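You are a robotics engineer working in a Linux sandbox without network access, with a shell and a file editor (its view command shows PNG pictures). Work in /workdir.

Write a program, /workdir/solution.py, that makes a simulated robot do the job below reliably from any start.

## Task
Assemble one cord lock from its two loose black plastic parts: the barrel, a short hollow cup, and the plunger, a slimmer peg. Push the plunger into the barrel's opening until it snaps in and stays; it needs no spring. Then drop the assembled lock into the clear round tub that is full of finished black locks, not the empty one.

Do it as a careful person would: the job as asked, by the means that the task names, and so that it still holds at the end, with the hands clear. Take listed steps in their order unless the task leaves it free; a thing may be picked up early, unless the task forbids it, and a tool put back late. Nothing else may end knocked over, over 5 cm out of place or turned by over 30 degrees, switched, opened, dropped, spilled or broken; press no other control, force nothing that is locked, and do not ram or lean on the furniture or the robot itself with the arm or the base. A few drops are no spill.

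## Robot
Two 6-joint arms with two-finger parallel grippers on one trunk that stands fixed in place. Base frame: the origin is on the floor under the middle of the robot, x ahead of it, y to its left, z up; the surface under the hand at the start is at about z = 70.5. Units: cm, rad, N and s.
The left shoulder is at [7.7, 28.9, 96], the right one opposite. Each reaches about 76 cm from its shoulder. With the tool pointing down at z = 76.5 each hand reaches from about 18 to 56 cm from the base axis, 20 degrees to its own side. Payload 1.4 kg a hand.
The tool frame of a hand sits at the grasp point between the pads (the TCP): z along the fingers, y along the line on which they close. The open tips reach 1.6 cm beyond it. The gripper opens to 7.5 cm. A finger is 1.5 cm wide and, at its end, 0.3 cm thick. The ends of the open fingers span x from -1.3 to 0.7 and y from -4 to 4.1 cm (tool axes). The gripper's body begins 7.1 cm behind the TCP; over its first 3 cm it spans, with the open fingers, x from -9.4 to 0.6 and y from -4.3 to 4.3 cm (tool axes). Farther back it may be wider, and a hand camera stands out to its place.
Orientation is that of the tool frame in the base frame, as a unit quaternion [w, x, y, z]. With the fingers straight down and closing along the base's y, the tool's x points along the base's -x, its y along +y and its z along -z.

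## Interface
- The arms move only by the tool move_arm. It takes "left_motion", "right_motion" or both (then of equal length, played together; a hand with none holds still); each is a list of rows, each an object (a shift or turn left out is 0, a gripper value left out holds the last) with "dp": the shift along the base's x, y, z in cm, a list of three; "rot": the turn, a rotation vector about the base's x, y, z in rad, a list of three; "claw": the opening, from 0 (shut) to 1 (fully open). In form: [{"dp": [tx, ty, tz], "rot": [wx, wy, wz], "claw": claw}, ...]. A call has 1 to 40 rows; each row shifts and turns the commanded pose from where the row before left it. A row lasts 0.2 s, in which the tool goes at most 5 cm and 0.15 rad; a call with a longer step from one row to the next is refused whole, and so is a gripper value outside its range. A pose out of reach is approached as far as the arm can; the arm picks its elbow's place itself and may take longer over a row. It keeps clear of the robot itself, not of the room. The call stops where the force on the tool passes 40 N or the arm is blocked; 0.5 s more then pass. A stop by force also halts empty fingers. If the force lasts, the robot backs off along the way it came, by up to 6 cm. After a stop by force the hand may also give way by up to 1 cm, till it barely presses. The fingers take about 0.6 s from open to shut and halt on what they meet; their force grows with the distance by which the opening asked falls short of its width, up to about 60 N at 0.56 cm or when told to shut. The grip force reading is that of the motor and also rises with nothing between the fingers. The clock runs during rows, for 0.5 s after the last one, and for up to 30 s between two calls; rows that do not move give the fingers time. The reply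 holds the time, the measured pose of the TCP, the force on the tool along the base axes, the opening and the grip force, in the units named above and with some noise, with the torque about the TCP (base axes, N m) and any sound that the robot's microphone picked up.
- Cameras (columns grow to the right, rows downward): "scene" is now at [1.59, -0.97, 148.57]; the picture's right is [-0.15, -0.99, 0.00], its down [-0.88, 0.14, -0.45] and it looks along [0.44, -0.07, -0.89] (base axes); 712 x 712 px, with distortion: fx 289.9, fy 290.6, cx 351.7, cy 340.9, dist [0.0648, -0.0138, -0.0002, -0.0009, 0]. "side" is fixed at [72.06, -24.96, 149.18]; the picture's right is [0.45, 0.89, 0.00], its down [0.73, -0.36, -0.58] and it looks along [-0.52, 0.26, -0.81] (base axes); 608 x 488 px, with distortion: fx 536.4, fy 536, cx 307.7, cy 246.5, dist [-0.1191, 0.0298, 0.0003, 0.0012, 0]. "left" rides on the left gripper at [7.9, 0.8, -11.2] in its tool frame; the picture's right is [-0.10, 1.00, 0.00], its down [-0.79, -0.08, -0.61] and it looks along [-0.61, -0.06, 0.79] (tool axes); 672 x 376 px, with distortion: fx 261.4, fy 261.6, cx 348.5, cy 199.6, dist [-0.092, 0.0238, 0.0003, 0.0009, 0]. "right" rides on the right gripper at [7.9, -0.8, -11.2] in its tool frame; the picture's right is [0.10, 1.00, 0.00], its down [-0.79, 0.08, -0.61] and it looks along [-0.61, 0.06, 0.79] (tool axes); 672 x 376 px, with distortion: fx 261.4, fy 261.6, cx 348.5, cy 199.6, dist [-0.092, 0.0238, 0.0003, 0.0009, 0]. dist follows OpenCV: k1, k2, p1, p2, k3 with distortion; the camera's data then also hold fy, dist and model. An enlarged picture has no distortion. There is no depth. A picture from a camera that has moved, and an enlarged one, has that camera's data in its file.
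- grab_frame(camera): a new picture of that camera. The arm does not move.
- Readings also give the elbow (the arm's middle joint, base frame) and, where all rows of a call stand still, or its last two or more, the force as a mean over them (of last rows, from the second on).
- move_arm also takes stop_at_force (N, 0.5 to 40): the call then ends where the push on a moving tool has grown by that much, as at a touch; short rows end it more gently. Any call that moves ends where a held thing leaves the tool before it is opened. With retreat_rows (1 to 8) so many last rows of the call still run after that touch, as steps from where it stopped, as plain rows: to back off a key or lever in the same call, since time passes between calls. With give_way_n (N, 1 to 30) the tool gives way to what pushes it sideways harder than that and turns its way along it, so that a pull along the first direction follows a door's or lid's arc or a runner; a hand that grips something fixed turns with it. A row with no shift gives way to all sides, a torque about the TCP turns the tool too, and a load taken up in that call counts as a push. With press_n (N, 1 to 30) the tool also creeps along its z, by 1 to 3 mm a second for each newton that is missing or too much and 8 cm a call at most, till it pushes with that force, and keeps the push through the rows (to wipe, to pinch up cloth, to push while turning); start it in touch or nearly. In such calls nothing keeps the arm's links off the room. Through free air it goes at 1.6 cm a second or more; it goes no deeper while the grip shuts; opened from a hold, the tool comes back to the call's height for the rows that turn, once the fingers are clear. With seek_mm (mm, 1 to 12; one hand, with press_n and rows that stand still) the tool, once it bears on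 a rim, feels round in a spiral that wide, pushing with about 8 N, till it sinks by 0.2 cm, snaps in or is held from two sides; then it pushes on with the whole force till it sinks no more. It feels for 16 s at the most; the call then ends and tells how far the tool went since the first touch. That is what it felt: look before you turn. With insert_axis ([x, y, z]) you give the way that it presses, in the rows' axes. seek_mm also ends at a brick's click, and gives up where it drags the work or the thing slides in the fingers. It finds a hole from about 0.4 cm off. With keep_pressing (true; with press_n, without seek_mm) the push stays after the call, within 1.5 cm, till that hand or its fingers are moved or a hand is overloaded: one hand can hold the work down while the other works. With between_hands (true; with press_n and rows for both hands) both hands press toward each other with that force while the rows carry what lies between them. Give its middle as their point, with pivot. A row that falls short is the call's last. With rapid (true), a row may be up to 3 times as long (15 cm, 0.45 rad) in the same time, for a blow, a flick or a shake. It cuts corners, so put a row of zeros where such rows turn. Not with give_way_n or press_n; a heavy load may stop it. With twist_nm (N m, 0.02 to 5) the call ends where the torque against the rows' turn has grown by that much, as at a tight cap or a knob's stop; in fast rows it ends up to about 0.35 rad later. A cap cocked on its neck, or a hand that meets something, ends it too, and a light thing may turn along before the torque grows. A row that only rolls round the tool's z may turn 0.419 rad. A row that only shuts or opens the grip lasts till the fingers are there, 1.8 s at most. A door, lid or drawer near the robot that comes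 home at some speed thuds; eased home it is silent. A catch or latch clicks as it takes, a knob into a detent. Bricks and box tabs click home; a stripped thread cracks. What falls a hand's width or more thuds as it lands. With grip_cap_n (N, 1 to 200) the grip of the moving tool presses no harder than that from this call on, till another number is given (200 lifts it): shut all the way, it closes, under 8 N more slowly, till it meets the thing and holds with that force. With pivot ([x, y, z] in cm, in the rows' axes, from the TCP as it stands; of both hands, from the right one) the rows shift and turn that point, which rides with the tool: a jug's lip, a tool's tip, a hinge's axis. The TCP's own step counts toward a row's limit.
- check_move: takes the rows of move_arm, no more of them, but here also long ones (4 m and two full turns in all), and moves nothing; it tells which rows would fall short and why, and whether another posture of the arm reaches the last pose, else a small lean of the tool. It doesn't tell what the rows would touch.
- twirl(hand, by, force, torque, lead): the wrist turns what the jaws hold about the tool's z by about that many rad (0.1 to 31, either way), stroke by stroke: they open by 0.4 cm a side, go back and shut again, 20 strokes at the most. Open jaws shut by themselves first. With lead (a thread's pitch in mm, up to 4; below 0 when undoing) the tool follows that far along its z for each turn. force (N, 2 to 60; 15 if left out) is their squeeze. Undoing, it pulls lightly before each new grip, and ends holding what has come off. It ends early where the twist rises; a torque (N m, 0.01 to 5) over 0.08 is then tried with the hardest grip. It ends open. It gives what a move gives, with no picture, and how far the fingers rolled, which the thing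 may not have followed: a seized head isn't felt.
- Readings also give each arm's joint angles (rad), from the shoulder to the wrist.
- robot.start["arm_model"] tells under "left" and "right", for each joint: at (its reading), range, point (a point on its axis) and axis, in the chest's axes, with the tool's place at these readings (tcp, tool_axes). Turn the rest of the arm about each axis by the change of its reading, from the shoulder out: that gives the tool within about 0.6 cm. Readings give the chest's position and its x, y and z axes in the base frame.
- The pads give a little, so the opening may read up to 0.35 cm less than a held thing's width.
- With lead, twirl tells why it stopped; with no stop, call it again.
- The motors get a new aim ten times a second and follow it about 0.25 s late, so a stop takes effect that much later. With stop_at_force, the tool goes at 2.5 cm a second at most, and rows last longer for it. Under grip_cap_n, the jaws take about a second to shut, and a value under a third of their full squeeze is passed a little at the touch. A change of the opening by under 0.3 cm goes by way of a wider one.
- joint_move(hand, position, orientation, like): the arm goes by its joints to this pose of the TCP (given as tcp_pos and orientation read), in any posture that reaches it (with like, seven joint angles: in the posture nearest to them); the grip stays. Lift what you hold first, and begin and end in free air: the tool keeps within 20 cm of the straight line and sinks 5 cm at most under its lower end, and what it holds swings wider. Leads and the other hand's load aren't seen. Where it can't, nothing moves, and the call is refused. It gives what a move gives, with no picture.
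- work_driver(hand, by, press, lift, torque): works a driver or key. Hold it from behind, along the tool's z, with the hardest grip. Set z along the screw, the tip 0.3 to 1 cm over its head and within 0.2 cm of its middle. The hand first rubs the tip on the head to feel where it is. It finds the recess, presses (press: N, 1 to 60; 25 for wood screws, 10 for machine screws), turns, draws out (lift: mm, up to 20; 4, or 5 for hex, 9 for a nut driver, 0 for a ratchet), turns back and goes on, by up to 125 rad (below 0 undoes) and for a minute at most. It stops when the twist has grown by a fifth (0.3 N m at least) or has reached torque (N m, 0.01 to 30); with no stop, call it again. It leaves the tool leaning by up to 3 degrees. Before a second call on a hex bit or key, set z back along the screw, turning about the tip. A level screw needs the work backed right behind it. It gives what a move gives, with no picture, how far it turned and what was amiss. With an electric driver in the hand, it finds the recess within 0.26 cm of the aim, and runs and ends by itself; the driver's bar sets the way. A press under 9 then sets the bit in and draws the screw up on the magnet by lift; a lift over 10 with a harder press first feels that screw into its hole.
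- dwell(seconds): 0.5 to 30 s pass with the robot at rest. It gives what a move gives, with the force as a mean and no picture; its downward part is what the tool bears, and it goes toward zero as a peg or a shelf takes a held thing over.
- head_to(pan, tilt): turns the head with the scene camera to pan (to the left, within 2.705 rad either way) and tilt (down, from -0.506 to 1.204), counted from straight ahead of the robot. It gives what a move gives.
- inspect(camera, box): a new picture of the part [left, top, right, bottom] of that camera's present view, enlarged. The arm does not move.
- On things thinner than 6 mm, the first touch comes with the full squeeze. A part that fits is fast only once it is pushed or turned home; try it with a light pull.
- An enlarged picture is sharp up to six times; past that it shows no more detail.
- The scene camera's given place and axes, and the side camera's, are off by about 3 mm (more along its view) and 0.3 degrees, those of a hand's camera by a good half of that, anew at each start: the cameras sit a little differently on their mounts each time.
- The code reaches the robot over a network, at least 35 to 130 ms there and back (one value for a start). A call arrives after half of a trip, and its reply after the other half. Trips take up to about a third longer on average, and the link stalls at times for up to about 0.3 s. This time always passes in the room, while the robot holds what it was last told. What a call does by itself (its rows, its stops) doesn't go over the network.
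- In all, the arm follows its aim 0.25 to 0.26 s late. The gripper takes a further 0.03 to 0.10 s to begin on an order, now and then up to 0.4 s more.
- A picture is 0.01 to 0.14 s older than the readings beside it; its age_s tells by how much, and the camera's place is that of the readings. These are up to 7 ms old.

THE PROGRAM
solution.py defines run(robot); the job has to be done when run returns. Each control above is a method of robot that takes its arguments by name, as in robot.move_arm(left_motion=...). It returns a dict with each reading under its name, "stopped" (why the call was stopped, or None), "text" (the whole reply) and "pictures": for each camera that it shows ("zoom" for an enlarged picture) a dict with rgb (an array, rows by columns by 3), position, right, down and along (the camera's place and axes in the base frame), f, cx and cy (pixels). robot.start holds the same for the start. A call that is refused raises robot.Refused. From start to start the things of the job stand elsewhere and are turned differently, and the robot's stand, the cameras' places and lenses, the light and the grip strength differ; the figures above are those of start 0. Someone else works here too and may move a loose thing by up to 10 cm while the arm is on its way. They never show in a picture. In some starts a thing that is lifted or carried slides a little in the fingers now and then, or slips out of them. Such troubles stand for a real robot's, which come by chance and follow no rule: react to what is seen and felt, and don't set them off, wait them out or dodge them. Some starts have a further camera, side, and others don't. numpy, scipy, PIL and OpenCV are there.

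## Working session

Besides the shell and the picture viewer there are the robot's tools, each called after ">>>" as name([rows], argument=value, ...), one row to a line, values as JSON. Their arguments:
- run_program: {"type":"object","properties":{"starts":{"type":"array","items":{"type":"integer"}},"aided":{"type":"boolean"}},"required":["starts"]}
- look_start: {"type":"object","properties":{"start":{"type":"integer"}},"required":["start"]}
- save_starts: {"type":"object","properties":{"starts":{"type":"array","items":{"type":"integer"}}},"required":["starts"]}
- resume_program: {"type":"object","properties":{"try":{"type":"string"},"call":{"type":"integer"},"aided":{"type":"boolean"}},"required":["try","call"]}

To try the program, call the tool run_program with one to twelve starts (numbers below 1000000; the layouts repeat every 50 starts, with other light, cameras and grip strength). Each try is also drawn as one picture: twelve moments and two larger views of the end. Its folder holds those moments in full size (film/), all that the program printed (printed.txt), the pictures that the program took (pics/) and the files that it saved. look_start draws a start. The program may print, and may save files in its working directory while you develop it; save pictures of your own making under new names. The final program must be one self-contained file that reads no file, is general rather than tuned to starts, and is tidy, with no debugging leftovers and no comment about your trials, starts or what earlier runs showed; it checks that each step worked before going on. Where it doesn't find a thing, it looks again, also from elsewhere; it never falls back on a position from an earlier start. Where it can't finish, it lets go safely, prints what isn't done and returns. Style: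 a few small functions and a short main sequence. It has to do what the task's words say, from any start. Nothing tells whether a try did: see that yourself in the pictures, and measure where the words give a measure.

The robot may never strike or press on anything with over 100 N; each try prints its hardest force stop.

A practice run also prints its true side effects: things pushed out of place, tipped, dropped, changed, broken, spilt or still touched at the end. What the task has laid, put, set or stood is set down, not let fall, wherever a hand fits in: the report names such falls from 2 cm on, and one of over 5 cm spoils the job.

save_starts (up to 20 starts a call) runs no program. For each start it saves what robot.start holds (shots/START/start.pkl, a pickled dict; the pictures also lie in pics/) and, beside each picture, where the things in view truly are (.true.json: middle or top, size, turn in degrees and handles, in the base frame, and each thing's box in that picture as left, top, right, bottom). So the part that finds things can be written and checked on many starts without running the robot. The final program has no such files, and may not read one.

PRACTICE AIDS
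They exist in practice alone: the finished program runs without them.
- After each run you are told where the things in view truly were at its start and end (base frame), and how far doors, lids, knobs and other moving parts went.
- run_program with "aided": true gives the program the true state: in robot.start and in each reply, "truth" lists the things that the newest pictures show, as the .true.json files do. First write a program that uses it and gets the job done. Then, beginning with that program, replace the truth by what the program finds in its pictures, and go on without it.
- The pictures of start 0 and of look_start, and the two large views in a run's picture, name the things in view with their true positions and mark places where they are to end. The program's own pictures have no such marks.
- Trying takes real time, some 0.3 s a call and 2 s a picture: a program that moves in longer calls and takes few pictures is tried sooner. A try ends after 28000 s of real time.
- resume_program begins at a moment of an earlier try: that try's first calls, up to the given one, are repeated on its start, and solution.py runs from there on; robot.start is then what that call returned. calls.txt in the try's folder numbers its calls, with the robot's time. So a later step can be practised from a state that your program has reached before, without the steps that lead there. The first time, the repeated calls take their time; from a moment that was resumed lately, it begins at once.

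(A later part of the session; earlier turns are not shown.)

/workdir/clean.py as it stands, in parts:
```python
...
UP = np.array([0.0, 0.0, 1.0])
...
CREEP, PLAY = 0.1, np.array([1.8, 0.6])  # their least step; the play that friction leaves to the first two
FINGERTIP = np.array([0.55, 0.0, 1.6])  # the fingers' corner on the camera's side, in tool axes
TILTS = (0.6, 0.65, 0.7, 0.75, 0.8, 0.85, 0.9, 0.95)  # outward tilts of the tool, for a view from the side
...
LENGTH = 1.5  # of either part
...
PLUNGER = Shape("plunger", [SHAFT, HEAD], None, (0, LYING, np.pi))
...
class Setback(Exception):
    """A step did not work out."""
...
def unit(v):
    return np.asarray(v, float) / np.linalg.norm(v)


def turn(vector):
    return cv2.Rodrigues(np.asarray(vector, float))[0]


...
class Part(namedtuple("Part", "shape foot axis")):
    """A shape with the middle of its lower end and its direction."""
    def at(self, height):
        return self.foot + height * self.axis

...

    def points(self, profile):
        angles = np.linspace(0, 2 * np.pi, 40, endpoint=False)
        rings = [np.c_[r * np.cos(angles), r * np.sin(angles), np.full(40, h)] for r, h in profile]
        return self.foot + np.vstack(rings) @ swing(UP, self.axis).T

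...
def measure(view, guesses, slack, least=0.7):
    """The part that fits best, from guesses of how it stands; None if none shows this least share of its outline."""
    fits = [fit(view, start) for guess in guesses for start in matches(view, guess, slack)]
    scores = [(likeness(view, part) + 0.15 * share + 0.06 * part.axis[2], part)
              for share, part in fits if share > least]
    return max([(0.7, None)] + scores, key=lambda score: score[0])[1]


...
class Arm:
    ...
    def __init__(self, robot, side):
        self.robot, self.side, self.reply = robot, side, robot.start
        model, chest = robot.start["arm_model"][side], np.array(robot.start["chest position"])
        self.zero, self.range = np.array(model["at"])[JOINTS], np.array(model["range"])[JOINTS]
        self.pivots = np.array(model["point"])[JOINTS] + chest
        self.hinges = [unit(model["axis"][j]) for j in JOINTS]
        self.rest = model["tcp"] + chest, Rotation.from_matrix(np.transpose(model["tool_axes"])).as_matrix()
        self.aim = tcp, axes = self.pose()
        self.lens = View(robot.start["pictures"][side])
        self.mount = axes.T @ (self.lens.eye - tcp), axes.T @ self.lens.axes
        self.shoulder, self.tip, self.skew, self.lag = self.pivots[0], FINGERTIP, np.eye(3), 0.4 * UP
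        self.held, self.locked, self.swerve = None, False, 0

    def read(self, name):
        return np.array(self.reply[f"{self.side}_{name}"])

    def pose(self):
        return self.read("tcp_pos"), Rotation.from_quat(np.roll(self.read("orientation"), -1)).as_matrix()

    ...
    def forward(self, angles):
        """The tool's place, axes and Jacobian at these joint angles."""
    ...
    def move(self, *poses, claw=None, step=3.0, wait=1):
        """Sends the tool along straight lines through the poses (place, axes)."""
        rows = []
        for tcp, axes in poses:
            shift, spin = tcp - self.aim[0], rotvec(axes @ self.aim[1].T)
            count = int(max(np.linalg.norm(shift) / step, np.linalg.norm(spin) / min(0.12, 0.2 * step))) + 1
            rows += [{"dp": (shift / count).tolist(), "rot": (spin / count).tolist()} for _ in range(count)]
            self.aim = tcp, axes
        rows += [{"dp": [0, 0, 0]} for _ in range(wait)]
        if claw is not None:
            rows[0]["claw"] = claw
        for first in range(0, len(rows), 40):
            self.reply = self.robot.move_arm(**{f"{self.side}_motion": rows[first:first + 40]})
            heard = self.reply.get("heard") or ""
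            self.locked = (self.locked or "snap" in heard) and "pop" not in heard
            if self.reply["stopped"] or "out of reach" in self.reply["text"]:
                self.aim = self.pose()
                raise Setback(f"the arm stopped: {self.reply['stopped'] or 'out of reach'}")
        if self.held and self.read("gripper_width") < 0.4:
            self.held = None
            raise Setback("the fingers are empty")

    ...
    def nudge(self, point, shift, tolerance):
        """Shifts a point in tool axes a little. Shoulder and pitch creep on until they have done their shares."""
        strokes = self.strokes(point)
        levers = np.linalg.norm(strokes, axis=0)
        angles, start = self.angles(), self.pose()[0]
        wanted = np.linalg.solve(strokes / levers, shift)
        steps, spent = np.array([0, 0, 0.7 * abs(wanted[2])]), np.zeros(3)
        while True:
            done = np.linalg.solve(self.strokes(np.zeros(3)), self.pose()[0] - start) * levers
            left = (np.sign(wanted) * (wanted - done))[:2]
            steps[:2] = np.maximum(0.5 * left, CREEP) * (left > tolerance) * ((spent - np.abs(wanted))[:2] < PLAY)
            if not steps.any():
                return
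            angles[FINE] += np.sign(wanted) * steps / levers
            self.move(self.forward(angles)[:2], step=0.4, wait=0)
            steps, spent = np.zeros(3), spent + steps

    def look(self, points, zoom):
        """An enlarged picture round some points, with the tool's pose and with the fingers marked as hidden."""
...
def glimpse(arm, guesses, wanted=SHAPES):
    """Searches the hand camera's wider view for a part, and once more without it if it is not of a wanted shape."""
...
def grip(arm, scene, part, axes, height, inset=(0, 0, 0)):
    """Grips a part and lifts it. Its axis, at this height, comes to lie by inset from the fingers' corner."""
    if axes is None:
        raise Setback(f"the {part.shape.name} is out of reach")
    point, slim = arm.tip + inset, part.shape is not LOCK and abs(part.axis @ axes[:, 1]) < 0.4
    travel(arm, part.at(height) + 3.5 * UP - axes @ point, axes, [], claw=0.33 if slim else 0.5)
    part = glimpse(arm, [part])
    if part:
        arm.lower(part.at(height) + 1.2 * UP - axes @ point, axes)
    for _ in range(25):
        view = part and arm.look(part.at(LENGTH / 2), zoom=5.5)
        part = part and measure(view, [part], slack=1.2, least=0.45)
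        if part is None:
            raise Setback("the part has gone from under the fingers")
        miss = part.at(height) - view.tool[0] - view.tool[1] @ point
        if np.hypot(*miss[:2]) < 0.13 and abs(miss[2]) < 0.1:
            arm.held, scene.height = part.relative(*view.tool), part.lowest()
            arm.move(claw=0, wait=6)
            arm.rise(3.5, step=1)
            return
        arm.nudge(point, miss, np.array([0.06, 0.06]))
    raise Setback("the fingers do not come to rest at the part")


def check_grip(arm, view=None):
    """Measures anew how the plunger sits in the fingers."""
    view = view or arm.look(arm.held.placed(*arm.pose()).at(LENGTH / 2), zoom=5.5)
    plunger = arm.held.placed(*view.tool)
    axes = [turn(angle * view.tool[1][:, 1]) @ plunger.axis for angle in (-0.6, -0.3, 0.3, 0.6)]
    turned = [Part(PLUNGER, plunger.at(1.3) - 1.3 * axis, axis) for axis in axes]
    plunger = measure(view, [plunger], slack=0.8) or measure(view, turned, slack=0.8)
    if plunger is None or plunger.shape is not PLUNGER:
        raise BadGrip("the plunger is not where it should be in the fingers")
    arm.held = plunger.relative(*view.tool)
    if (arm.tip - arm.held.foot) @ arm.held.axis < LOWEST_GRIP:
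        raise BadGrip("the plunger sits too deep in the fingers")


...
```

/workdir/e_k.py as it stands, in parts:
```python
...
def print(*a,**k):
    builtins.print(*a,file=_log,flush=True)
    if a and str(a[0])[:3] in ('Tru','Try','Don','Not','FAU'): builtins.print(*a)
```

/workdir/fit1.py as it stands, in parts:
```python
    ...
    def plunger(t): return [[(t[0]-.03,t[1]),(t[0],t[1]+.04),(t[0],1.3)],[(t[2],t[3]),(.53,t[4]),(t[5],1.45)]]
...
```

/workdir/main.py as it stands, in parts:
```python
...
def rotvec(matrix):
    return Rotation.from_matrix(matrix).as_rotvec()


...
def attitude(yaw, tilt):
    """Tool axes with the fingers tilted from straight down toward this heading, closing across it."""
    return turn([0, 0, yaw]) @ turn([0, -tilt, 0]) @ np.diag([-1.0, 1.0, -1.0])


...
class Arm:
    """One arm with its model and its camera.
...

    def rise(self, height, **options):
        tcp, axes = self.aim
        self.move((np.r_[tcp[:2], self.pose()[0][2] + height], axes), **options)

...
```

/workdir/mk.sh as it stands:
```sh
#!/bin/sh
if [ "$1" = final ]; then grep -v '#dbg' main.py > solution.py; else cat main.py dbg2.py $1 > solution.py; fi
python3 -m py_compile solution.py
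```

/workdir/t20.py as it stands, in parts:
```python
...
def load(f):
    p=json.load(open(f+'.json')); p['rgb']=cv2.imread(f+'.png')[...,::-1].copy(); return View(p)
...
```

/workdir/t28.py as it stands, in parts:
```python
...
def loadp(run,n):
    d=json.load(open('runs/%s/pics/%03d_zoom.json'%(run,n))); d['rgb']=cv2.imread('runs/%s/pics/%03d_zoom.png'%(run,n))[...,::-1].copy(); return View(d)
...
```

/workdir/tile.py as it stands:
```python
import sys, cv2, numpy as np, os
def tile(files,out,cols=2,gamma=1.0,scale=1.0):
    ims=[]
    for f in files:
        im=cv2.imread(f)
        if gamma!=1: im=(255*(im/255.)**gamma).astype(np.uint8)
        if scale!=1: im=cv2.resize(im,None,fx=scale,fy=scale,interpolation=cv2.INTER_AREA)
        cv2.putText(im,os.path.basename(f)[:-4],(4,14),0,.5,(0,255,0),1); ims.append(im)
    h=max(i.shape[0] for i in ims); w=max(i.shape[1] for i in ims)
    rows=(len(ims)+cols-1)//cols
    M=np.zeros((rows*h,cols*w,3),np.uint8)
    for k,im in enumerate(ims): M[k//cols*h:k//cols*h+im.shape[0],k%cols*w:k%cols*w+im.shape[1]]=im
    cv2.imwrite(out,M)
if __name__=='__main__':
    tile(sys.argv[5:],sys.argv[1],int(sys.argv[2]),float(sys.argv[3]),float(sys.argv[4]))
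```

View /workdir/v/c.png

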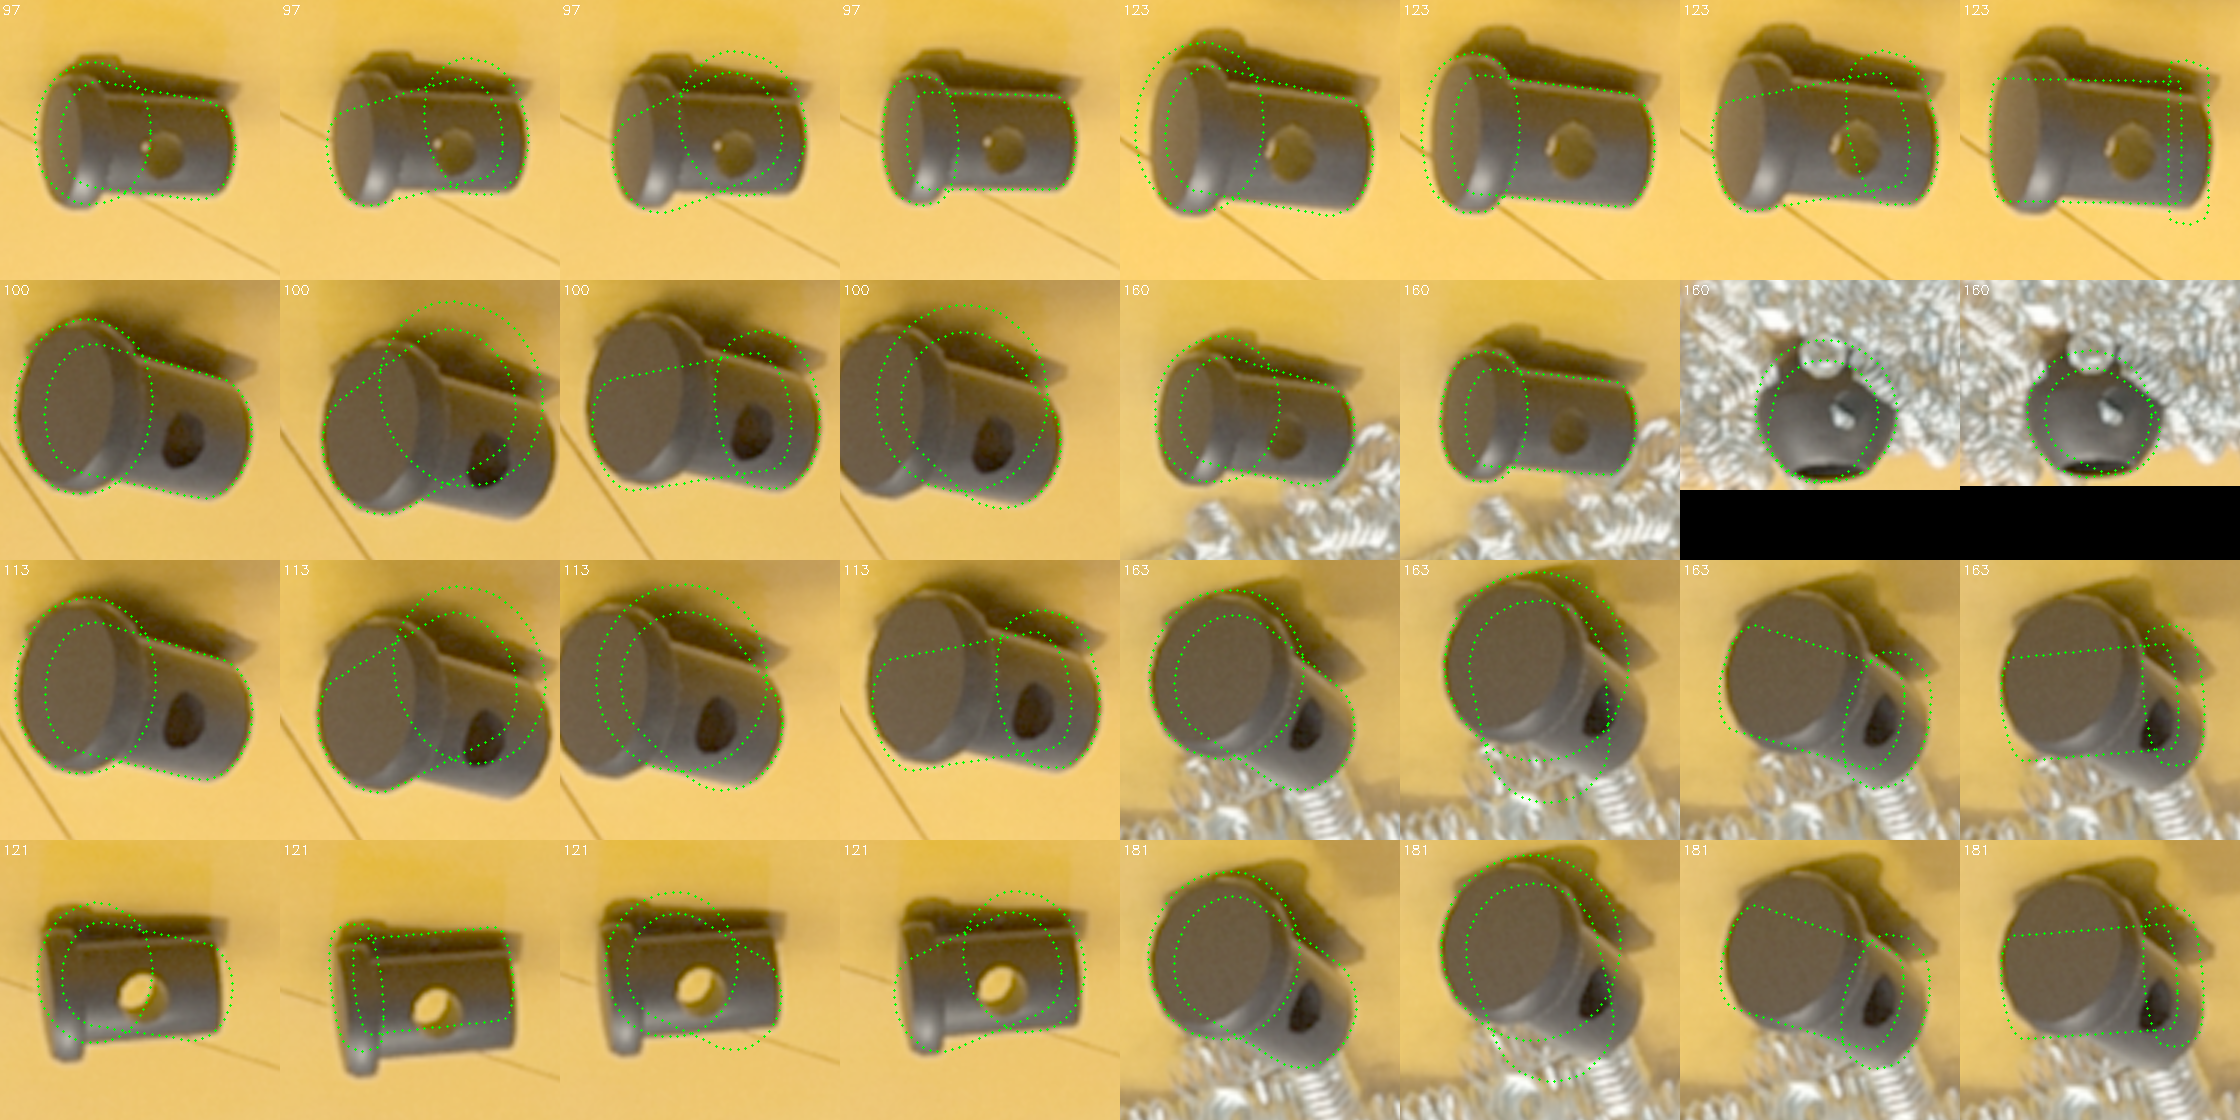

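```bash
cd /workdir && python3 - <<'EOF'
s=open('main.py').read()
def rep(a,b):
    global s
    assert s.count(a)==1,a
    s=s.replace(a,b)
rep('''    def points(self, profile):
''','''    def turned(self, vector, height):
        axis = turn(vector) @ self.axis
        return Part(self.shape, self.at(height) - height * axis, axis)

    def points(self, profile):
''')
rep('''    axes = [turn(angle * view.tool[1][:, 1]) @ plunger.axis for angle in (-0.6, -0.3, 0.3, 0.6)]
    turned = [Part(PLUNGER, plunger.at(1.3) - 1.3 * axis, axis) for axis in axes]
''','''    turned = [plunger.turned(angle * view.tool[1][:, 1], 1.3) for angle in (-0.6, -0.3, 0.3, 0.6)]
''')
rep('''    part = glimpse(arm, [part])
''','''    doubts = (0,) if abs(part.axis[2]) > 0.8 else (0, -0.4, 0.4, -0.8, 0.8)  # a shadow blurs a lying part's heading
    part = glimpse(arm, [part.turned(doubt * UP, LENGTH / 2) for doubt in doubts])
''')
rep('''                self.aim = self.pose()
''','''                tcp, axes = self.pose()
                self.aim = tcp if self.reply["stopped"] else tcp - self.lag, axes
''')
rep('''            self.move(self.forward(angles)[:2], step=0.4, wait=0)
''','''            self.move(self.forward(angles)[:2], step=0.4, wait=0)
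            if np.linalg.norm(self.aim[0] - self.pose()[0]) > BLOCKED:
                raise Setback("something is in the hand's way")
''')
rep('''FINGERTIP = np.array(''','''BLOCKED = 3.5  # a hand that stays this far from its aim has met something
FINGERTIP = np.array(''')
open('main.py','w').write(s)
EOF
grep -v '#dbg' main.py > clean.py && cat > t29.py <<'EOF'
from t28 import *
for n,foot,axis in [(100,[65.28,-4.14,72.3],[-56.6,-5.7,6.9]),(113,[65.39,-4.2,72.25],[-56.5,-6.7,6.9]),(123,[65.19,-3.79,72.49],[-51.1,25.1,6.4]),(133,[65.74,-4.38,71.95],[-50.8,-26.,5.3]),(163,[59.28,9.17,72.29],[-55.5,-12.2,7.1]),(181,[59.29,9.16,72.24],[-55.4,-12.7,7.2])]:
    v=loadp('079_start7251',n); p=Part(PLUNGER,np.array(foot),unit(axis))
    g=[p.turned(d*UP,.75) for d in (0,-.4,.4,-.8,.8)]; g=g+[x._replace(foot=x.foot+2.5*unit(x.foot-v.eye)) for x in g]
    p=measure(v,g,3.5); print(n,p.at(.75),'yaw %.0f'%np.degrees(np.arctan2(p.axis[1],p.axis[0])))
EOF
python3 t29.py; python3 - <<'EOF'
import numpy as np,glob
for f in glob.glob('/workdir/runs/078*/R.npy'):
    R=np.load(f); print(np.linalg.norm(R[:,13:],axis=1).max())
EOF
```

```text
100 [64.89 -4.7  72.05] yaw -154
113 [64.91 -4.69 72.04] yaw -153
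123 [64.32 -4.11 72.56] yaw -170
133 [65.03 -4.47 72.11] yaw -157
163 [59.03  8.35 71.78] yaw -147
181 [59.05  8.35 71.78] yaw -147
1.4119697225541028
2.4252816218351083
```

```bash
cd /workdir && sed -i 's/^BLOCKED = 3.5/BLOCKED = 4.5/' main.py && python3 - <<'EOF'
s=open('main.py').read()
a='''            if np.linalg.norm(self.aim[0] - self.pose()[0]) > BLOCKED:
'''
s=s.replace(a,'''            if np.linalg.norm(self.aim[0] - self.pose()[0]) > 2.5: print("far behind %.2f" % np.linalg.norm(self.aim[0] - self.pose()[0]))  #dbg
'''+a)
open('main.py','w').write(s)
EOF
cat >> e_f.py <<'EOF'
def print(*a,**k):
    builtins.print(*a,file=_log,flush=True)
    if a and str(a[0])[:3] in ('Try','Don','Not','FAU'): builtins.print(*a)
EOF
echo '["lay:0.9","tumbleside:1.2","tumble:0.6","plunger:4","lock:4","tumbleside:-1.2"]' > todo.json; ./mk.sh e_f.py
```

```text
(no output)
```

>>> run_program(starts=[7251,7302,7309,7316,7322,7325], aided=true)

```text
start 7251: the program ran to its end; ended at 435 s after 316 calls; force stops 0; side effects: none; picture: runs/081_start7251/film.png
truly, at the start (base frame, cm): lock barrel middle [66.6, 3.7, 71.2], turned 132.0 degrees; tub of cord locks middle [41.3, -19.6, 73.8], turned -46.0 degrees
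truly, at the end (base frame, cm): lock barrel middle [40.9, -16.2, 75.1], turned 43.0 degrees; tub of cord locks middle [41.3, -19.6, 73.8], turned -46.0 degrees; bag of springs middle [45.4, -45.2, 71.7]; tally count key middle [50.6, -67.7, 72.6], slid to -0.0 (shut 0.0, open 0.2); tally counter middle [52.0, -68.5, 71.5], turned -90.0 degrees
truly, parts that move: tally count key slides from 0 (shut) to 2 (open) mm: -0 at the start, -0 to -0 on the way, -0 at the end; tally reset key slides from 0 (shut) to 2 (open) mm: -0 at the start, -0 to -0 on the way, -0 at the end; kitchen scale tare button slides from 0 (shut) to 2 (open) mm: -0 at the start, -0 to -0 on the way, -0 at the end; lock spring coils slides from 0 (shut) to 7 (open) mm: 0 at the start, 0 to 0 on the way, 0 at the end
FAULT ['lay:0.9']
Trying again: laid.
Trying again: the plunger has fallen over.
Trying again: the plunger has fallen over.
Done: the lock is in the tub of finished locks.

start 7302: the program ran to its end; ended at 478 s after 416 calls; force stops 0; side effects: none; picture: runs/081_start7302/film.png
truly, at the start (base frame, cm): lock barrel middle [43.3, 19.8, 71.2], turned -150.0 degrees; tub of cord locks middle [40.0, -8.5, 73.8], turned -97.0 degrees; bag of springs middle [45.4, -35.2, 71.7]; empty clear tub middle [66.2, -10.5, 73.8], turned -90.0 degrees; lock plunger middle [64.5, 5.0, 71.2], turned -90.0 degrees
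truly, at the end (base frame, cm): lock barrel middle [39.7, -7.5, 75.4], turned 103.0 degrees; tub of cord locks middle [40.0, -8.5, 73.8], turned -97.0 degrees; bag of springs middle [45.4, -35.2, 71.7]; tally count key middle [50.6, -57.7, 72.6], slid to -0.0 (shut 0.0, open 0.2); tally counter middle [52.0, -58.5, 71.5], turned -90.0 degrees
truly, parts that move: tally count key slides from 0 (shut) to 2 (open) mm: -0 at the start, -0 to -0 on the way, -0 at the end; tally reset key slides from 0 (shut) to 2 (open) mm: -0 at the start, -0 to -0 on the way, -0 at the end; kitchen scale tare button slides from 0 (shut) to 2 (open) mm: -0 at the start, -0 to -0 on the way, -0 at the end; lock spring coils slides from 0 (shut) to 7 (open) mm: 0 at the start, 0 to 0 on the way, 0 at the end
FAULT ['tumbleside:1.2']
Trying again: the fingers are empty.
Trying again: the plunger has fallen over.
Trying again: the part has gone from under the fingers.
Trying again: the plunger has fallen over.
Trying again: the plunger has fallen over.
Trying again: the plunger has fallen over.
Done: the lock is in the tub of finished locks.

start 7309: the program ran to its end; ended at 149 s after 91 calls; force stops 0; side effects: none; picture: runs/081_start7309/film.png
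truly, at the start (base frame, cm): lock barrel middle [36.0, 9.6, 71.2], turned -129.0 degrees; tub of cord locks middle [38.6, -12.1, 73.8], turned 90.0 degrees; empty clear tub middle [61.2, -20.5, 73.8], turned -90.0 degrees; lock plunger middle [59.5, -5.0, 71.2], turned -90.0 degrees; bag of springs middle [40.4, -45.2, 71.7]
truly, at the end (base frame, cm): lock barrel middle [38.0, -8.1, 74.1], turned -120.0 degrees; tub of cord locks middle [38.6, -12.1, 73.8], turned 90.0 degrees; bag of springs middle [40.4, -45.2, 71.7]; tally count key middle [45.6, -67.7, 72.6], slid to -0.0 (shut 0.0, open 0.2); tally counter middle [47.0, -68.5, 71.5], turned -90.0 degrees
truly, parts that move: tally count key slides from 0 (shut) to 2 (open) mm: -0 at the start, -0 to -0 on the way, -0 at the end; tally reset key slides from 0 (shut) to 2 (open) mm: -0 at the start, -0 to -0 on the way, -0 at the end; kitchen scale tare button slides from 0 (shut) to 2 (open) mm: -0 at the start, -0 to -0 on the way, -0 at the end; lock spring coils slides from 0 (shut) to 7 (open) mm: 0 at the start, 0 to 0 on the way, 0 at the end
FAULT ['lock:4']
Trying again: the fingers are empty.
Done: the lock is in the tub of finished locks.

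start 7316: the program ran to its end; ended at 180 s after 148 calls; force stops 0; side effects: none; picture: runs/081_start7316/film.png
truly, at the start (base frame, cm): lock barrel middle [44.7, -7.4, 71.2], turned 24.0 degrees; tub of cord locks middle [40.6, -25.1, 73.8], turned 32.0 degrees; bag of springs middle [40.4, -45.2, 71.7]; empty clear tub middle [61.2, -20.5, 73.8], turned -90.0 degrees; kitchen scale tare button middle [61.9, -44.0, 72.4], slid to -0.0 (shut 0.0, open 0.2); lock plunger middle [59.5, -5.0, 71.2], turned -90.0 degrees; kitchen scale middle [70.5, -38.5, 71.4], turned -90.0 degrees
truly, at the end (base frame, cm): lock barrel middle [39.8, -23.4, 75.4], turned -75.0 degrees; tub of cord locks middle [40.6, -25.1, 73.8], turned 32.0 degrees; bag of springs middle [40.4, -45.2, 71.7]; lock plunger middle [39.7, -23.8, 76.1], turned 159.0 degrees; tally count key middle [45.6, -67.7, 72.6], slid to -0.0 (shut 0.0, open 0.2); tally counter middle [47.0, -68.5, 71.5], turned -90.0 degrees
truly, parts that move: kitchen scale tare button slides from 0 (shut) to 2 (open) mm: -0 at the start, -0 to -0 on the way, -0 at the end; tally count key slides from 0 (shut) to 2 (open) mm: -0 at the start, -0 to -0 on the way, -0 at the end; tally reset key slides from 0 (shut) to 2 (open) mm: -0 at the start, -0 to -0 on the way, -0 at the end; lock spring coils slides from 0 (shut) to 7 (open) mm: 0 at the start, 0 to 0 on the way, 0 at the end
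FAULT ['plunger:4']
Trying again: the fingers are empty.
Done: the lock is in the tub of finished locks.

start 7322: the program ran to its end; ended at 133 s after 100 calls; force stops 0; side effects: none; picture: runs/081_start7322/film.png
truly, at the start (base frame, cm): lock barrel middle [59.8, 0.0, 71.2], turned 129.0 degrees; tub of cord locks middle [38.0, -24.3, 73.8], turned 38.0 degrees; bag of springs middle [40.4, -45.2, 71.7]
truly, at the end (base frame, cm): lock barrel middle [38.1, -20.1, 73.9], turned 8.0 degrees; tub of cord locks middle [38.0, -24.3, 73.8], turned 38.0 degrees; bag of springs middle [40.4, -45.2, 71.7]; tally count key middle [45.6, -67.7, 72.6], slid to -0.0 (shut 0.0, open 0.2); tally counter middle [47.0, -68.5, 71.5], turned -90.0 degrees; lock plunger middle [38.2, -19.4, 74.3], turned 171.0 degrees
truly, parts that move: tally count key slides from 0 (shut) to 2 (open) mm: -0 at the start, -0 to -0 on the way, -0 at the end; tally reset key slides from 0 (shut) to 2 (open) mm: -0 at the start, -0 to -0 on the way, -0 at the end; kitchen scale tare button slides from 0 (shut) to 2 (open) mm: -0 at the start, -0 to -0 on the way, -0 at the end; lock spring coils slides from 0 (shut) to 7 (open) mm: 0 at the start, 0 to 0 on the way, 0 at the end
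FAULT ['tumble:0.6']
Trying again: the arm stopped: out of reach.
Done: the lock is in the tub of finished locks.

start 7325: the program ran to its end; ended at 444 s after 146 calls; force stops 0; side effects: plunger tipped; picture: runs/081_start7325/film.png
truly, at the start (base frame, cm): lock barrel middle [61.2, 9.1, 71.2], turned 29.0 degrees; tub of cord locks middle [38.1, -11.5, 73.8], turned 91.0 degrees; empty clear tub middle [61.2, -20.5, 73.8], turned -90.0 degrees; lock plunger middle [59.5, -5.0, 71.2], turned -90.0 degrees; bag of springs middle [40.4, -45.2, 71.7]
truly, at the end (base frame, cm): lock barrel middle [61.2, 9.1, 71.2], turned 29.0 degrees; tub of cord locks middle [38.1, -11.5, 73.8], turned 91.0 degrees; bag of springs middle [40.4, -45.2, 71.7]; tally count key middle [45.6, -67.7, 72.6], slid to -0.0 (shut 0.0, open 0.2); tally counter middle [47.0, -68.5, 71.5], turned -90.0 degrees
truly, parts that move: tally count key slides from 0 (shut) to 2 (open) mm: -0 at the start, -0 to -0 on the way, -0 at the end; tally reset key slides from 0 (shut) to 2 (open) mm: -0 at the start, -0 to -0 on the way, -0 at the end; kitchen scale tare button slides from 0 (shut) to 2 (open) mm: -0 at the start, -0 to -0 on the way, -0 at the end; lock spring coils slides from 0 (shut) to 7 (open) mm: 0 at the start, 0 to 0 on the way, 0 at the end
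FAULT ['tumbleside:-1.2']
Trying again: the fingers are empty.
Trying again: no plunger is to be seen within reach.
Trying again: no plunger is to be seen within reach.
Trying again: no plunger is to be seen within reach.
Trying again: no plunger is to be seen within reach.
Trying again: no plunger is to be seen within reach.
Trying again: no plunger is to be seen within reach.
Trying again: no plunger is to be seen within reach.
Trying again: no plunger is to be seen within reach.
Trying again: no plunger is to be seen within reach.
Trying again: no plunger is to be seen within reach.
Trying again: no plunger is to be seen within reach.
Trying again: no plunger is to be seen within reach.
Trying again: no plunger is to be seen within reach.
Trying again: no plunger is to be seen within reach.
Not done: no lock is assembled.
```

```bash
cd /workdir && cut -c1-160 runs/081_start7325/log.txt | sed -n 14,48p; ls runs/081_start7325/pics | tr '\n' ' ' | cut -c1-900; grep -h "far behind" runs/081*/log.txt
```

```text
grip miss [-0.08  0.12  0.03] calls 21
 m7 0.86 plunger [59.81 -5.51 71.  ] [-1.6  1.7 57.2] score 1.084 
grip miss [-0.01 -0.01 -0.1 ] calls 24
 m8 0.88 plunger [59.78 -5.52 71.01] [-1.6  1.7 57.2] score 1.085 
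grip miss [-0.02 -0.   -0.01] calls 30
 m9 1.00 plunger [59.29 -5.16 72.96] [ 0.8 -0.1 57.3] score 1.153 
 held [1.23 0.13 2.3 ] [-0.63  0.01 -0.77] width 0.93 h 1.02
 m10 0.00 plunger [59.16 -6.03 76.46] [ 3.6 38.  42.7] score 0.000 
 m11 0.28 plunger [59.58 -5.7  76.43] [-11.9  31.6  46.3] score 0.280 
Trying again: the fingers are empty.
spot [59.85  9.75 71.25] core -1.59 flank -1.40 around -0.77
 m12 0.96 barrel [61.85  8.47 70.68] [ 0.   0.  57.3] score 1.020 margin 0.092
 m13 0.70 barrel [63.01 10.29 71.63] [ 1.3 -0.1 57.3] score 0.522 margin 0.045
Trying again: no plunger is to be seen within reach.
spot [59.85  9.75 71.25] core -1.60 flank -1.40 around -0.77
 m14 0.97 barrel [61.91  8.43 70.68] [ 0.1 -0.2 57.3] score 1.013 margin 0.081
 m15 0.71 barrel [61.02 11.3  72.72] [28.  50.   0.4] score 0.527 margin 0.010
Trying again: no plunger is to be seen within reach.
spot [61.65  7.95 71.25] core -1.61 flank -1.35 around -0.77
 m16 0.99 barrel [62.02  8.64 70.68] [-0.7  0.4 57.3] score 1.002 margin 0.088
 m17 0.75 barrel [64.29  6.82 68.75] [-9.3 49.1 28. ] score 0.686 margin 0.140
Trying again: no plunger is to be seen within reach.
Trying again: no plunger is to be seen within reach.
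spot [61.2   8.25 71.25] core -1.57 flank -1.44 around -0.83
 m18 0.98 barrel [62.43  8.63 70.44] [-1.3  0.4 57.3] score 1.054 margin 0.095
 m19 0.73 plunger [60.88  8.69 72.75] [57.   2.9  5.4] score 0.413 margin 0.001
Trying again: no plunger is to be seen within reach.
spot [59.85  9.75 71.25] core -1.59 flank -1.41 around -0.77
 m20 0.97 barrel [61.82  8.47 70.71] [-0.   0.1 57.3] score 1.013 margin 0.085
 m21 0.73 plunger [63.03 11.22 72.93] [-33.  -46.5   5.3] score 0.458 margin 0.006
Trying again: no plunger is to be seen within reach.
spot [59.85  9.75 71.25] core -1.58 flank -1.40 around -0.77
 m22 0.99 barrel [61.93  8.47 70.67] [-0.1 -0.1 57.3] score 1.022 margin 0.094
 m23 0.71 plunger [63.16 11.21 72.85] [-32.2 -47.1   5.6] score 0.446 margin 0.007
Trying again: no plunger is to be seen within reach.
000_left.json 000_left.png 000_right.json 000_right.png 000_scene.json 000_scene.png 000_side.json 000_side.png 005_zoom.json 005_zoom.png 007_scene.json 007_scene.png 008_zoom.json 008_zoom.png 011_zoom.json 011_zoom.png 014_zoom.json 014_zoom.png 017_zoom.json 017_zoom.png 024_zoom.json 024_zoom.png 032_zoom.json 032_zoom.png 036_zoom.json 036_zoom.png 041_zoom.json 041_zoom.png 049_zoom.json 049_zoom.png 052_zoom.json 052_zoom.png 057_zoom.json 057_zoom.png 063_scene.json 063_scene.png 064_zoom.json 064_zoom.png 067_zoom.json 067_zoom.png 071_scene.json 071_scene.png 072_zoom.json 072_zoom.png 075_zoom.json 075_zoom.png 079_scene.json 079_scene.png 080_zoom.json 080_zoom.png 082_zoom.json 082_zoom.png 085_zoom.json 085_zoom.png 089_scene.json 089_scene.png 090_zoom.json 090_zoom.png 092_zoom.json 092_zoom.png 096_scene.json 096_scene.png 097_zoom.json 097_zoom.png 099_zoom.json 099_zo
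far behind 2.50
far behind 2.68
far behind 2.84
far behind 2.74
far behind 2.64
far behind 2.54
far behind 2.59
far behind 2.70
far behind 2.80
far behind 2.81
far behind 2.76
far behind 3.46
far behind 3.45
far behind 3.42
far behind 3.49
far behind 3.24
far behind 3.21
far behind 3.29
far behind 3.08
far behind 2.71
```

```bash
cd /workdir && python3 tile.py v/a.png 2 0.8 1 runs/081_start7325/pics/008_zoom.png runs/081_start7325/pics/064_zoom.png runs/081_start7325/pics/082_zoom.png runs/081_start7325/pics/092_zoom.png; grep -c "far behind" runs/081*/log.txt; grep -B8 -A8 "far behind 3.46" runs/081*/log.txt | cut -c1-200
```

```text
runs/081_start7251/log.txt:0
runs/081_start7302/log.txt:11
runs/081_start7309/log.txt:0
runs/081_start7316/log.txt:0
runs/081_start7322/log.txt:9
runs/081_start7325/log.txt:0
runs/081_start7322/log.txt- m7 1.00 plunger [42.74 26.76 76.55] [ 2.4 -1.  57.2] score 1.165 
runs/081_start7322/log.txt- held [ 1.45 -0.01  2.41] [-0.61 -0.01 -0.79] width 0.93 h 1.01
runs/081_start7322/log.txt- m8 1.00 barrel [60.51 -1.55 71.2 ] [-1.1 -0.4 57.3] score 1.085 margin 0.069
runs/081_start7322/log.txt-lean 0.3
runs/081_start7322/log.txt- m9 0.96 barrel [60.06 -1.44 71.54] [-1.9  0.  57.3] score 1.026 
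runs/081_start7322/log.txt- m10 1.00 plunger [61.89 -2.23 76.33] [-17.5   9.2  53.8] score 1.144 
runs/081_start7322/log.txt- held [ 1.36 -0.03  2.56] [-0.61  0.   -0.8 ] width 0.93 h 1.07
runs/081_start7322/log.txt-entry ahead 4.864 radial 1.592 side -0.261 calls 19 [ 1.36 -0.03  2.56]
runs/081_start7322/log.txt:far behind 3.46
runs/081_start7322/log.txt-far behind 3.45
runs/081_start7322/log.txt-far behind 3.42
runs/081_start7322/log.txt-far behind 3.49
runs/081_start7322/log.txt-far behind 3.24
runs/081_start7322/log.txt- m11 0.99 barrel [59.96 -1.27 71.61] [-2.7  0.3 57.2] score 1.060 
runs/081_start7322/log.txt- m12 1.00 plunger [61.31 -2.09 74.38] [-16.6   8.9  54.1] score 1.164 
runs/081_start7322/log.txt- held [ 1.41 -0.03  2.46] [-0.61 -0.   -0.8 ] width 0.93 h 1.03
runs/081_start7322/log.txt-entry ahead 1.910 radial -0.148 side -0.002 calls 24 [ 1.41 -0.03  2.46]
```

View /workdir/v/a.png

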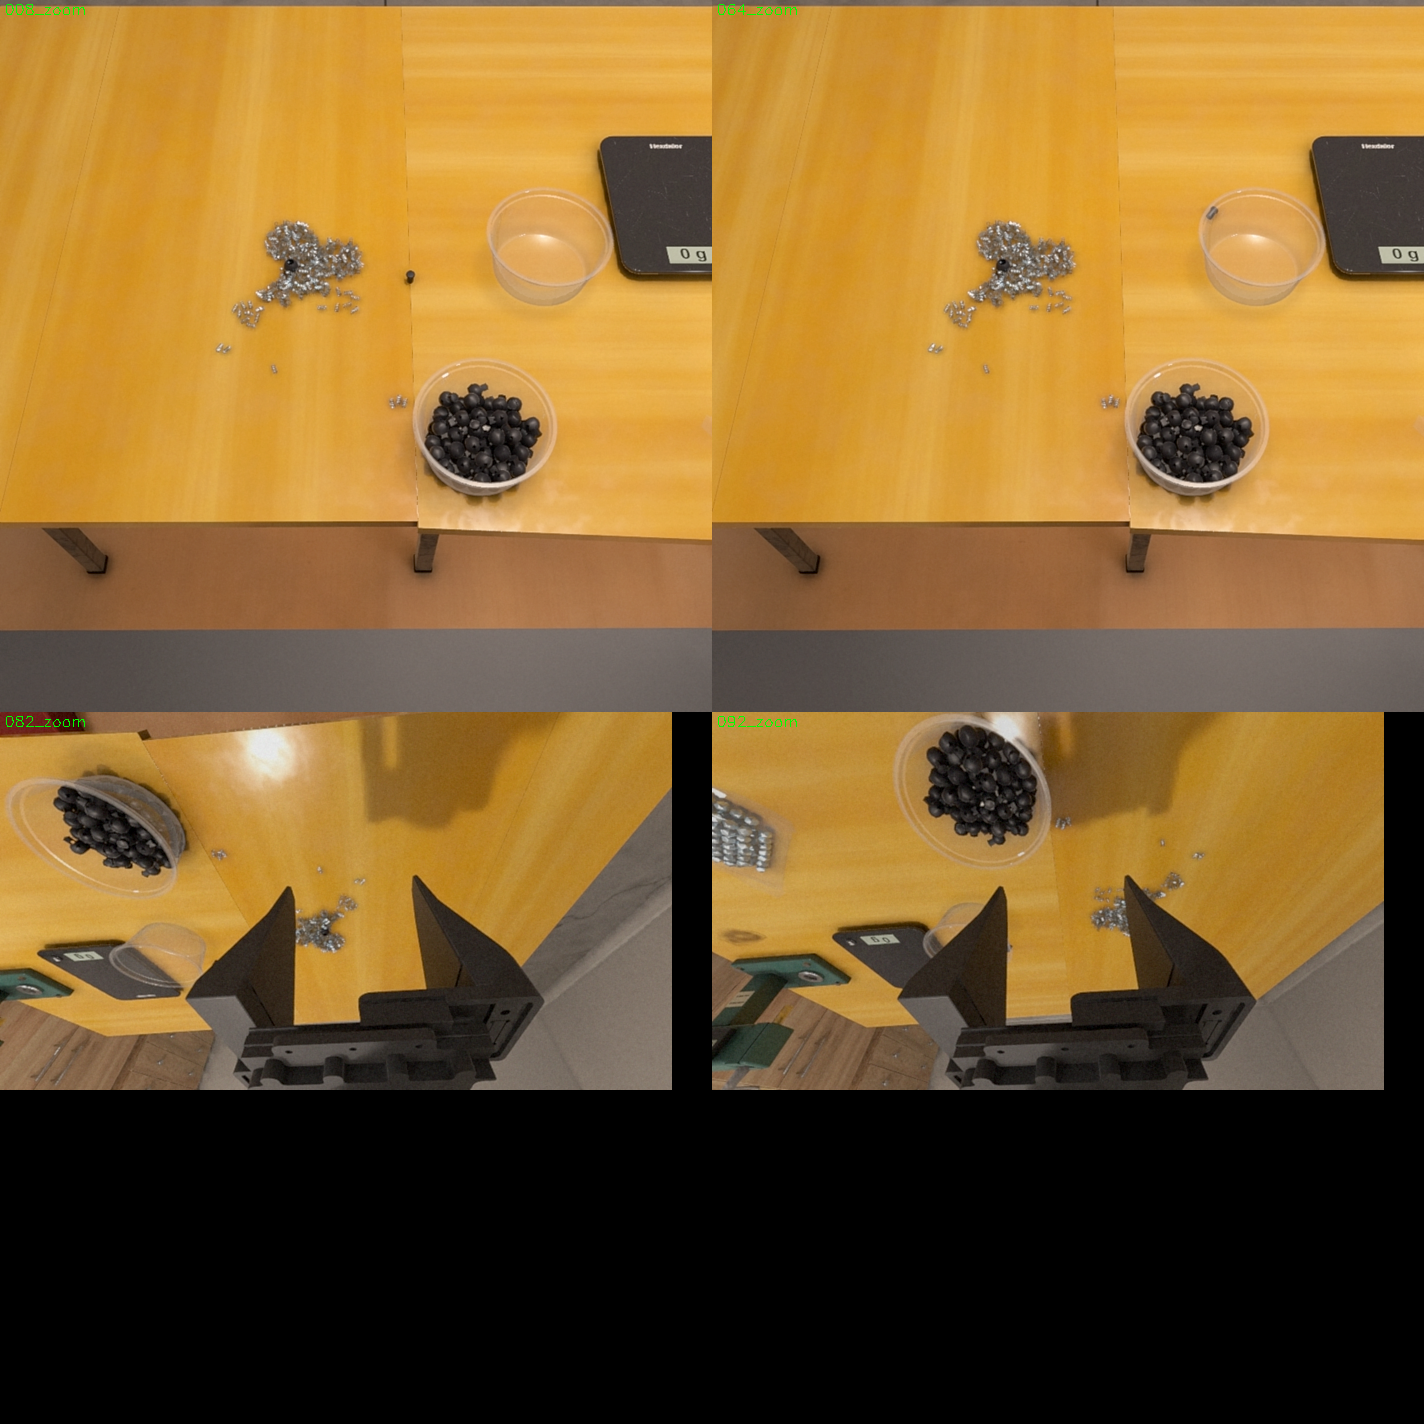

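```bash
cd /workdir && grep -A16 "^stop" runs/081_start7322/log.txt | cut -c1-260 | head -24; grep -B6 -A3 "far behind" runs/081_start7302/log.txt | cut -c1-150 | head -50
```

```text
stop 0 7 [59.1  -6.26 79.69] [59.25 -6.41 78.62] [ 0.6   1.44  0.    0.33  0.71  1.58 -0.  ] time_s: 36.4
left_tcp_pos: [59.25, -6.41, 78.62]
left_orientation: [0.308, 0.282, 0.904, -0.092]
left_wrist_force: [-6.4, 4.5, 0.9]
left_moment: [-0.08, -0.12, -0.01]
left_gripper_width: 0.93
left_grip_force: 49.9
left_joint angles: [0.602, 1.44, 0.0, 0.333, 0.714, 1.578, -0.003]
left_elbow: [29.2, 14.1, 99.4]
left hand out of reach, approached as far as the arm can: row 2 (row 2: the arm is stretched; short by 0.3 cm and 0.087 rad)
right_tcp_pos: [22.09, -50.21, 98.51]
right_orientation: [0.044
Trying again: the arm stopped: out of reach.
stop 0 5 [59.19 -6.36 81.62] [58.28 -5.67 78.32] [ 0.6   1.42  0.    0.37  0.75  1.58 -0.01] time_s: 37.8
left_tcp_pos: [58.28, -5.67, 78.32]
left_orientation: [0.285, 0.283, 0.912, -0.085]
left_wrist_force: [-0.1, -0.6, -3.1]
left_moment: [0.02, 0.05, -0.01]
left_gripper_width: 0.93
left_grip_force: 50.3
left_joint angles: [0.6, 1.417, 0.0, 0.37, 0.75, 1.576, -0.005]
left_elbow: [29.21, 14.09, 100.0]
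left hand out of reach, approached as far as the arm can: row 3 (row 3: the arm is stretched; short by 1.0 cm and 0.0 rad)
right_tcp_pos: [22.09, -50.21, 98.51]
spot [43.65 20.25 71.25] core -1.60 flank -1.44 around -0.06
spot [46.5  30.9  71.25] core -1.57 flank -0.76 around -0.03
 m15 0.98 plunger [46.49 29.39 70.2 ] [11.4 55.7  6.8] score 0.965 margin 0.117
 m16 1.00 plunger [46.1  28.82 70.45] [11.3 55.8  6.5] score 1.021 
 m17 0.79 plunger [46.05 28.48 70.06] [10.3 56.1  5. ] score 0.953 
grip miss [-0.44 -0.35 -1.68] calls 76
far behind 2.50
far behind 2.68
far behind 2.84
 m18 0.68 plunger [46.18 28.94 70.36] [10.  56.1  5.6] score 0.919 
grip miss [0.18 0.32 0.05] calls 90
far behind 2.74
far behind 2.64
far behind 2.54
 m19 0.66 plunger [46.26 29.01 70.45] [ 9.8 56.2  5.6] score 0.917 
grip miss [0.18 0.34 0.06] calls 103
 m20 0.67 plunger [46.32 28.98 70.45] [10.3 56.1  5.5] score 0.922 
grip miss [0.14 0.32 0.04] calls 121
far behind 2.59
far behind 2.70
 m21 0.71 plunger [46.36 29.11 70.46] [ 9.8 56.2  5.6] score 0.927 
grip miss [0.09 0.33 0.05] calls 125
far behind 2.80
 m22 0.67 plunger [46.36 29.22 70.53] [ 9.7 56.2  5.6] score 0.922 
grip miss [0.07 0.34 0.04] calls 126
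far behind 2.81
far behind 2.76
 m23 0.00 score 0.000 
Trying again: the part has gone from under the fingers.
spot [43.65 20.25 71.25] core -1.60 flank -1.43 around -0.05
```

```bash
cd /workdir && python3 - <<'EOF'
s=open('main.py').read()
def rep(a,b):
    global s
    assert s.count(a)==1,a
    s=s.replace(a,b)
rep('''                tcp, axes = self.pose()
                self.aim = tcp if self.reply["stopped"] else tcp - self.lag, axes
                raise Setback(f"the arm stopped: {self.reply['stopped'] or 'out of reach'}")
''','''                self.halt()
                raise Setback(f"the arm stopped: {self.reply['stopped'] or 'out of reach'}")
''')
rep('''    def rise(self, height, **options):
''','''    def halt(self):
        """Makes the measured pose the commanded one, as the robot does by itself after a stop."""
        self.aim = self.pose()
        if not self.reply["stopped"]:
            self.robot.joint_move(hand=self.side, position=self.read("tcp_pos").tolist(),
                                  orientation=self.read("orientation").tolist(), like=self.read("joint angles").tolist())

    def rise(self, height, **options):
''')
open('main.py','w').write(s)
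EOF
cat > e_o.py <<'EOF'
def run(robot):
    arm=Arm(robot,'left'); home=(np.array([50,15,85.]),attitude(-.2,.8))
    arm.move(home); print('Home',arm.pose()[0])
    _j=robot.joint_move
    for goal in [(np.array([76,15,85.]),attitude(-.2,.8)),(np.array([62,-8,80.]),attitude(-.5,.2)),(np.array([62,-8,95.]),attitude(-.5,.5)),(np.array([30,25,80.]),attitude(0,1.5))]:
        try: arm.move(goal); print('Reached')
        except (Setback,robot.Refused) as e:
            p=arm.pose()[0]; t=arm.reply['time_s']; arm.move(); print('Out',e,p,arm.pose()[0],arm.reply['time_s']-t,arm.read('joint angles'))
        arm.move((home[0]+3*UP,home[1]),home); print('Home',arm.pose()[0],np.degrees(rotvec(arm.pose()[1]@home[1].T)))
EOF
./mk.sh e_o.py
```

```text
(no output)
```

>>> run_program(starts=[7251], aided=true)

```text
start 7251: the program ran to its end; ended at 28 s after 17 calls; force stops 0; side effects: none; picture: runs/082_start7251/film.png
truly, at the start (base frame, cm): lock barrel middle [66.6, 3.7, 71.2], turned 132.0 degrees; tub of cord locks middle [41.3, -19.6, 73.8], turned -46.0 degrees
truly, at the end (base frame, cm): lock barrel middle [66.6, 3.7, 71.2], turned 132.0 degrees; tub of cord locks middle [41.3, -19.6, 73.8], turned -46.0 degrees; lock plunger middle [64.5, -5.0, 71.2], turned -90.0 degrees; empty clear tub middle [66.2, -20.5, 73.8], turned -90.0 degrees
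Home [49.47 15.37 85.2 ]
Out the arm stopped: out of reach [71.71 14.72 85.91] [71.81 14.58 86.84] 1.7000000000000002 [0.24 1.33 0.   0.34 0.64 1.6  0.03]
Home [50.75 14.77 86.09] [-0.28 -1.44 -0.32]
Out the arm stopped: out of reach [57.86  1.21 83.03] [57.58  1.39 82.58] 1.6000000000000014 [0.52 1.33 0.   0.34 1.03 1.66 0.12]
Home [50.72 14.9  86.12] [-0.4  -1.28  0.01]
Out the arm stopped: out of reach [58.49 -0.14 92.68] [58.34  0.02 92.4 ] 1.6999999999999993 [0.54 1.16 0.   0.34 1.04 1.66 0.12]
Home [50.49 14.79 86.08] [-0.49 -1.16 -0.04]
Out the arm stopped: out of reach [37.57 21.14 82.14] [37.59 21.17 82.15] 1.5999999999999979 [ 0.43  0.47  0.    2.98 -1.52  1.91  0.11]
Home [50.19 14.97 85.5 ] [-0.15 -0.53  0.2 ]
```

```bash
cd /workdir && python3 - <<'EOF'
s=open('main.py').read()
def rep(a,b):
    global s
    assert s.count(a)==1,a
    s=s.replace(a,b)
rep('''        if not self.reply["stopped"]:
            self.robot.joint_move(hand=self.side, position=self.read("tcp_pos").tolist(),
                                  orientation=self.read("orientation").tolist(), like=self.read("joint angles").tolist())
''','''        if not self.reply["stopped"]:
            tcp, orientation, angles = (self.read(name).tolist() for name in ("tcp_pos", "orientation", "joint angles"))
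            with suppress(self.robot.Refused):
                self.robot.joint_move(hand=self.side, position=tcp, orientation=orientation, like=angles)
''')
open('main.py','w').write(s)
EOF
cp main.py main_v10.py; ./mk.sh final; awk 'length>120{print FILENAME": "FNR": "length}' solution.py; grep -n "print\|open(\|dbg\|truth" solution.py; python3 -m pyflakes solution.py 2>&1 | head; wc -l solution.py; diff final_v1.py solution.py | grep -c '^[<>]'
```

```text
345:def in_the_open(view, place, tubs):
360:        if in_the_open(view, places[at], tubs) and (core[at] < -1.15 or contrast[at] > 0.65):
974:    print("Not done:", "the lock is not known to be in the tub." if arm.locked else "no lock is assembled.")
988:            print("Done: the lock is in the tub of finished locks.")
991:            print(f"Trying again: {setback}.")
python3.13: No module named pyflakes
995 solution.py
103
```

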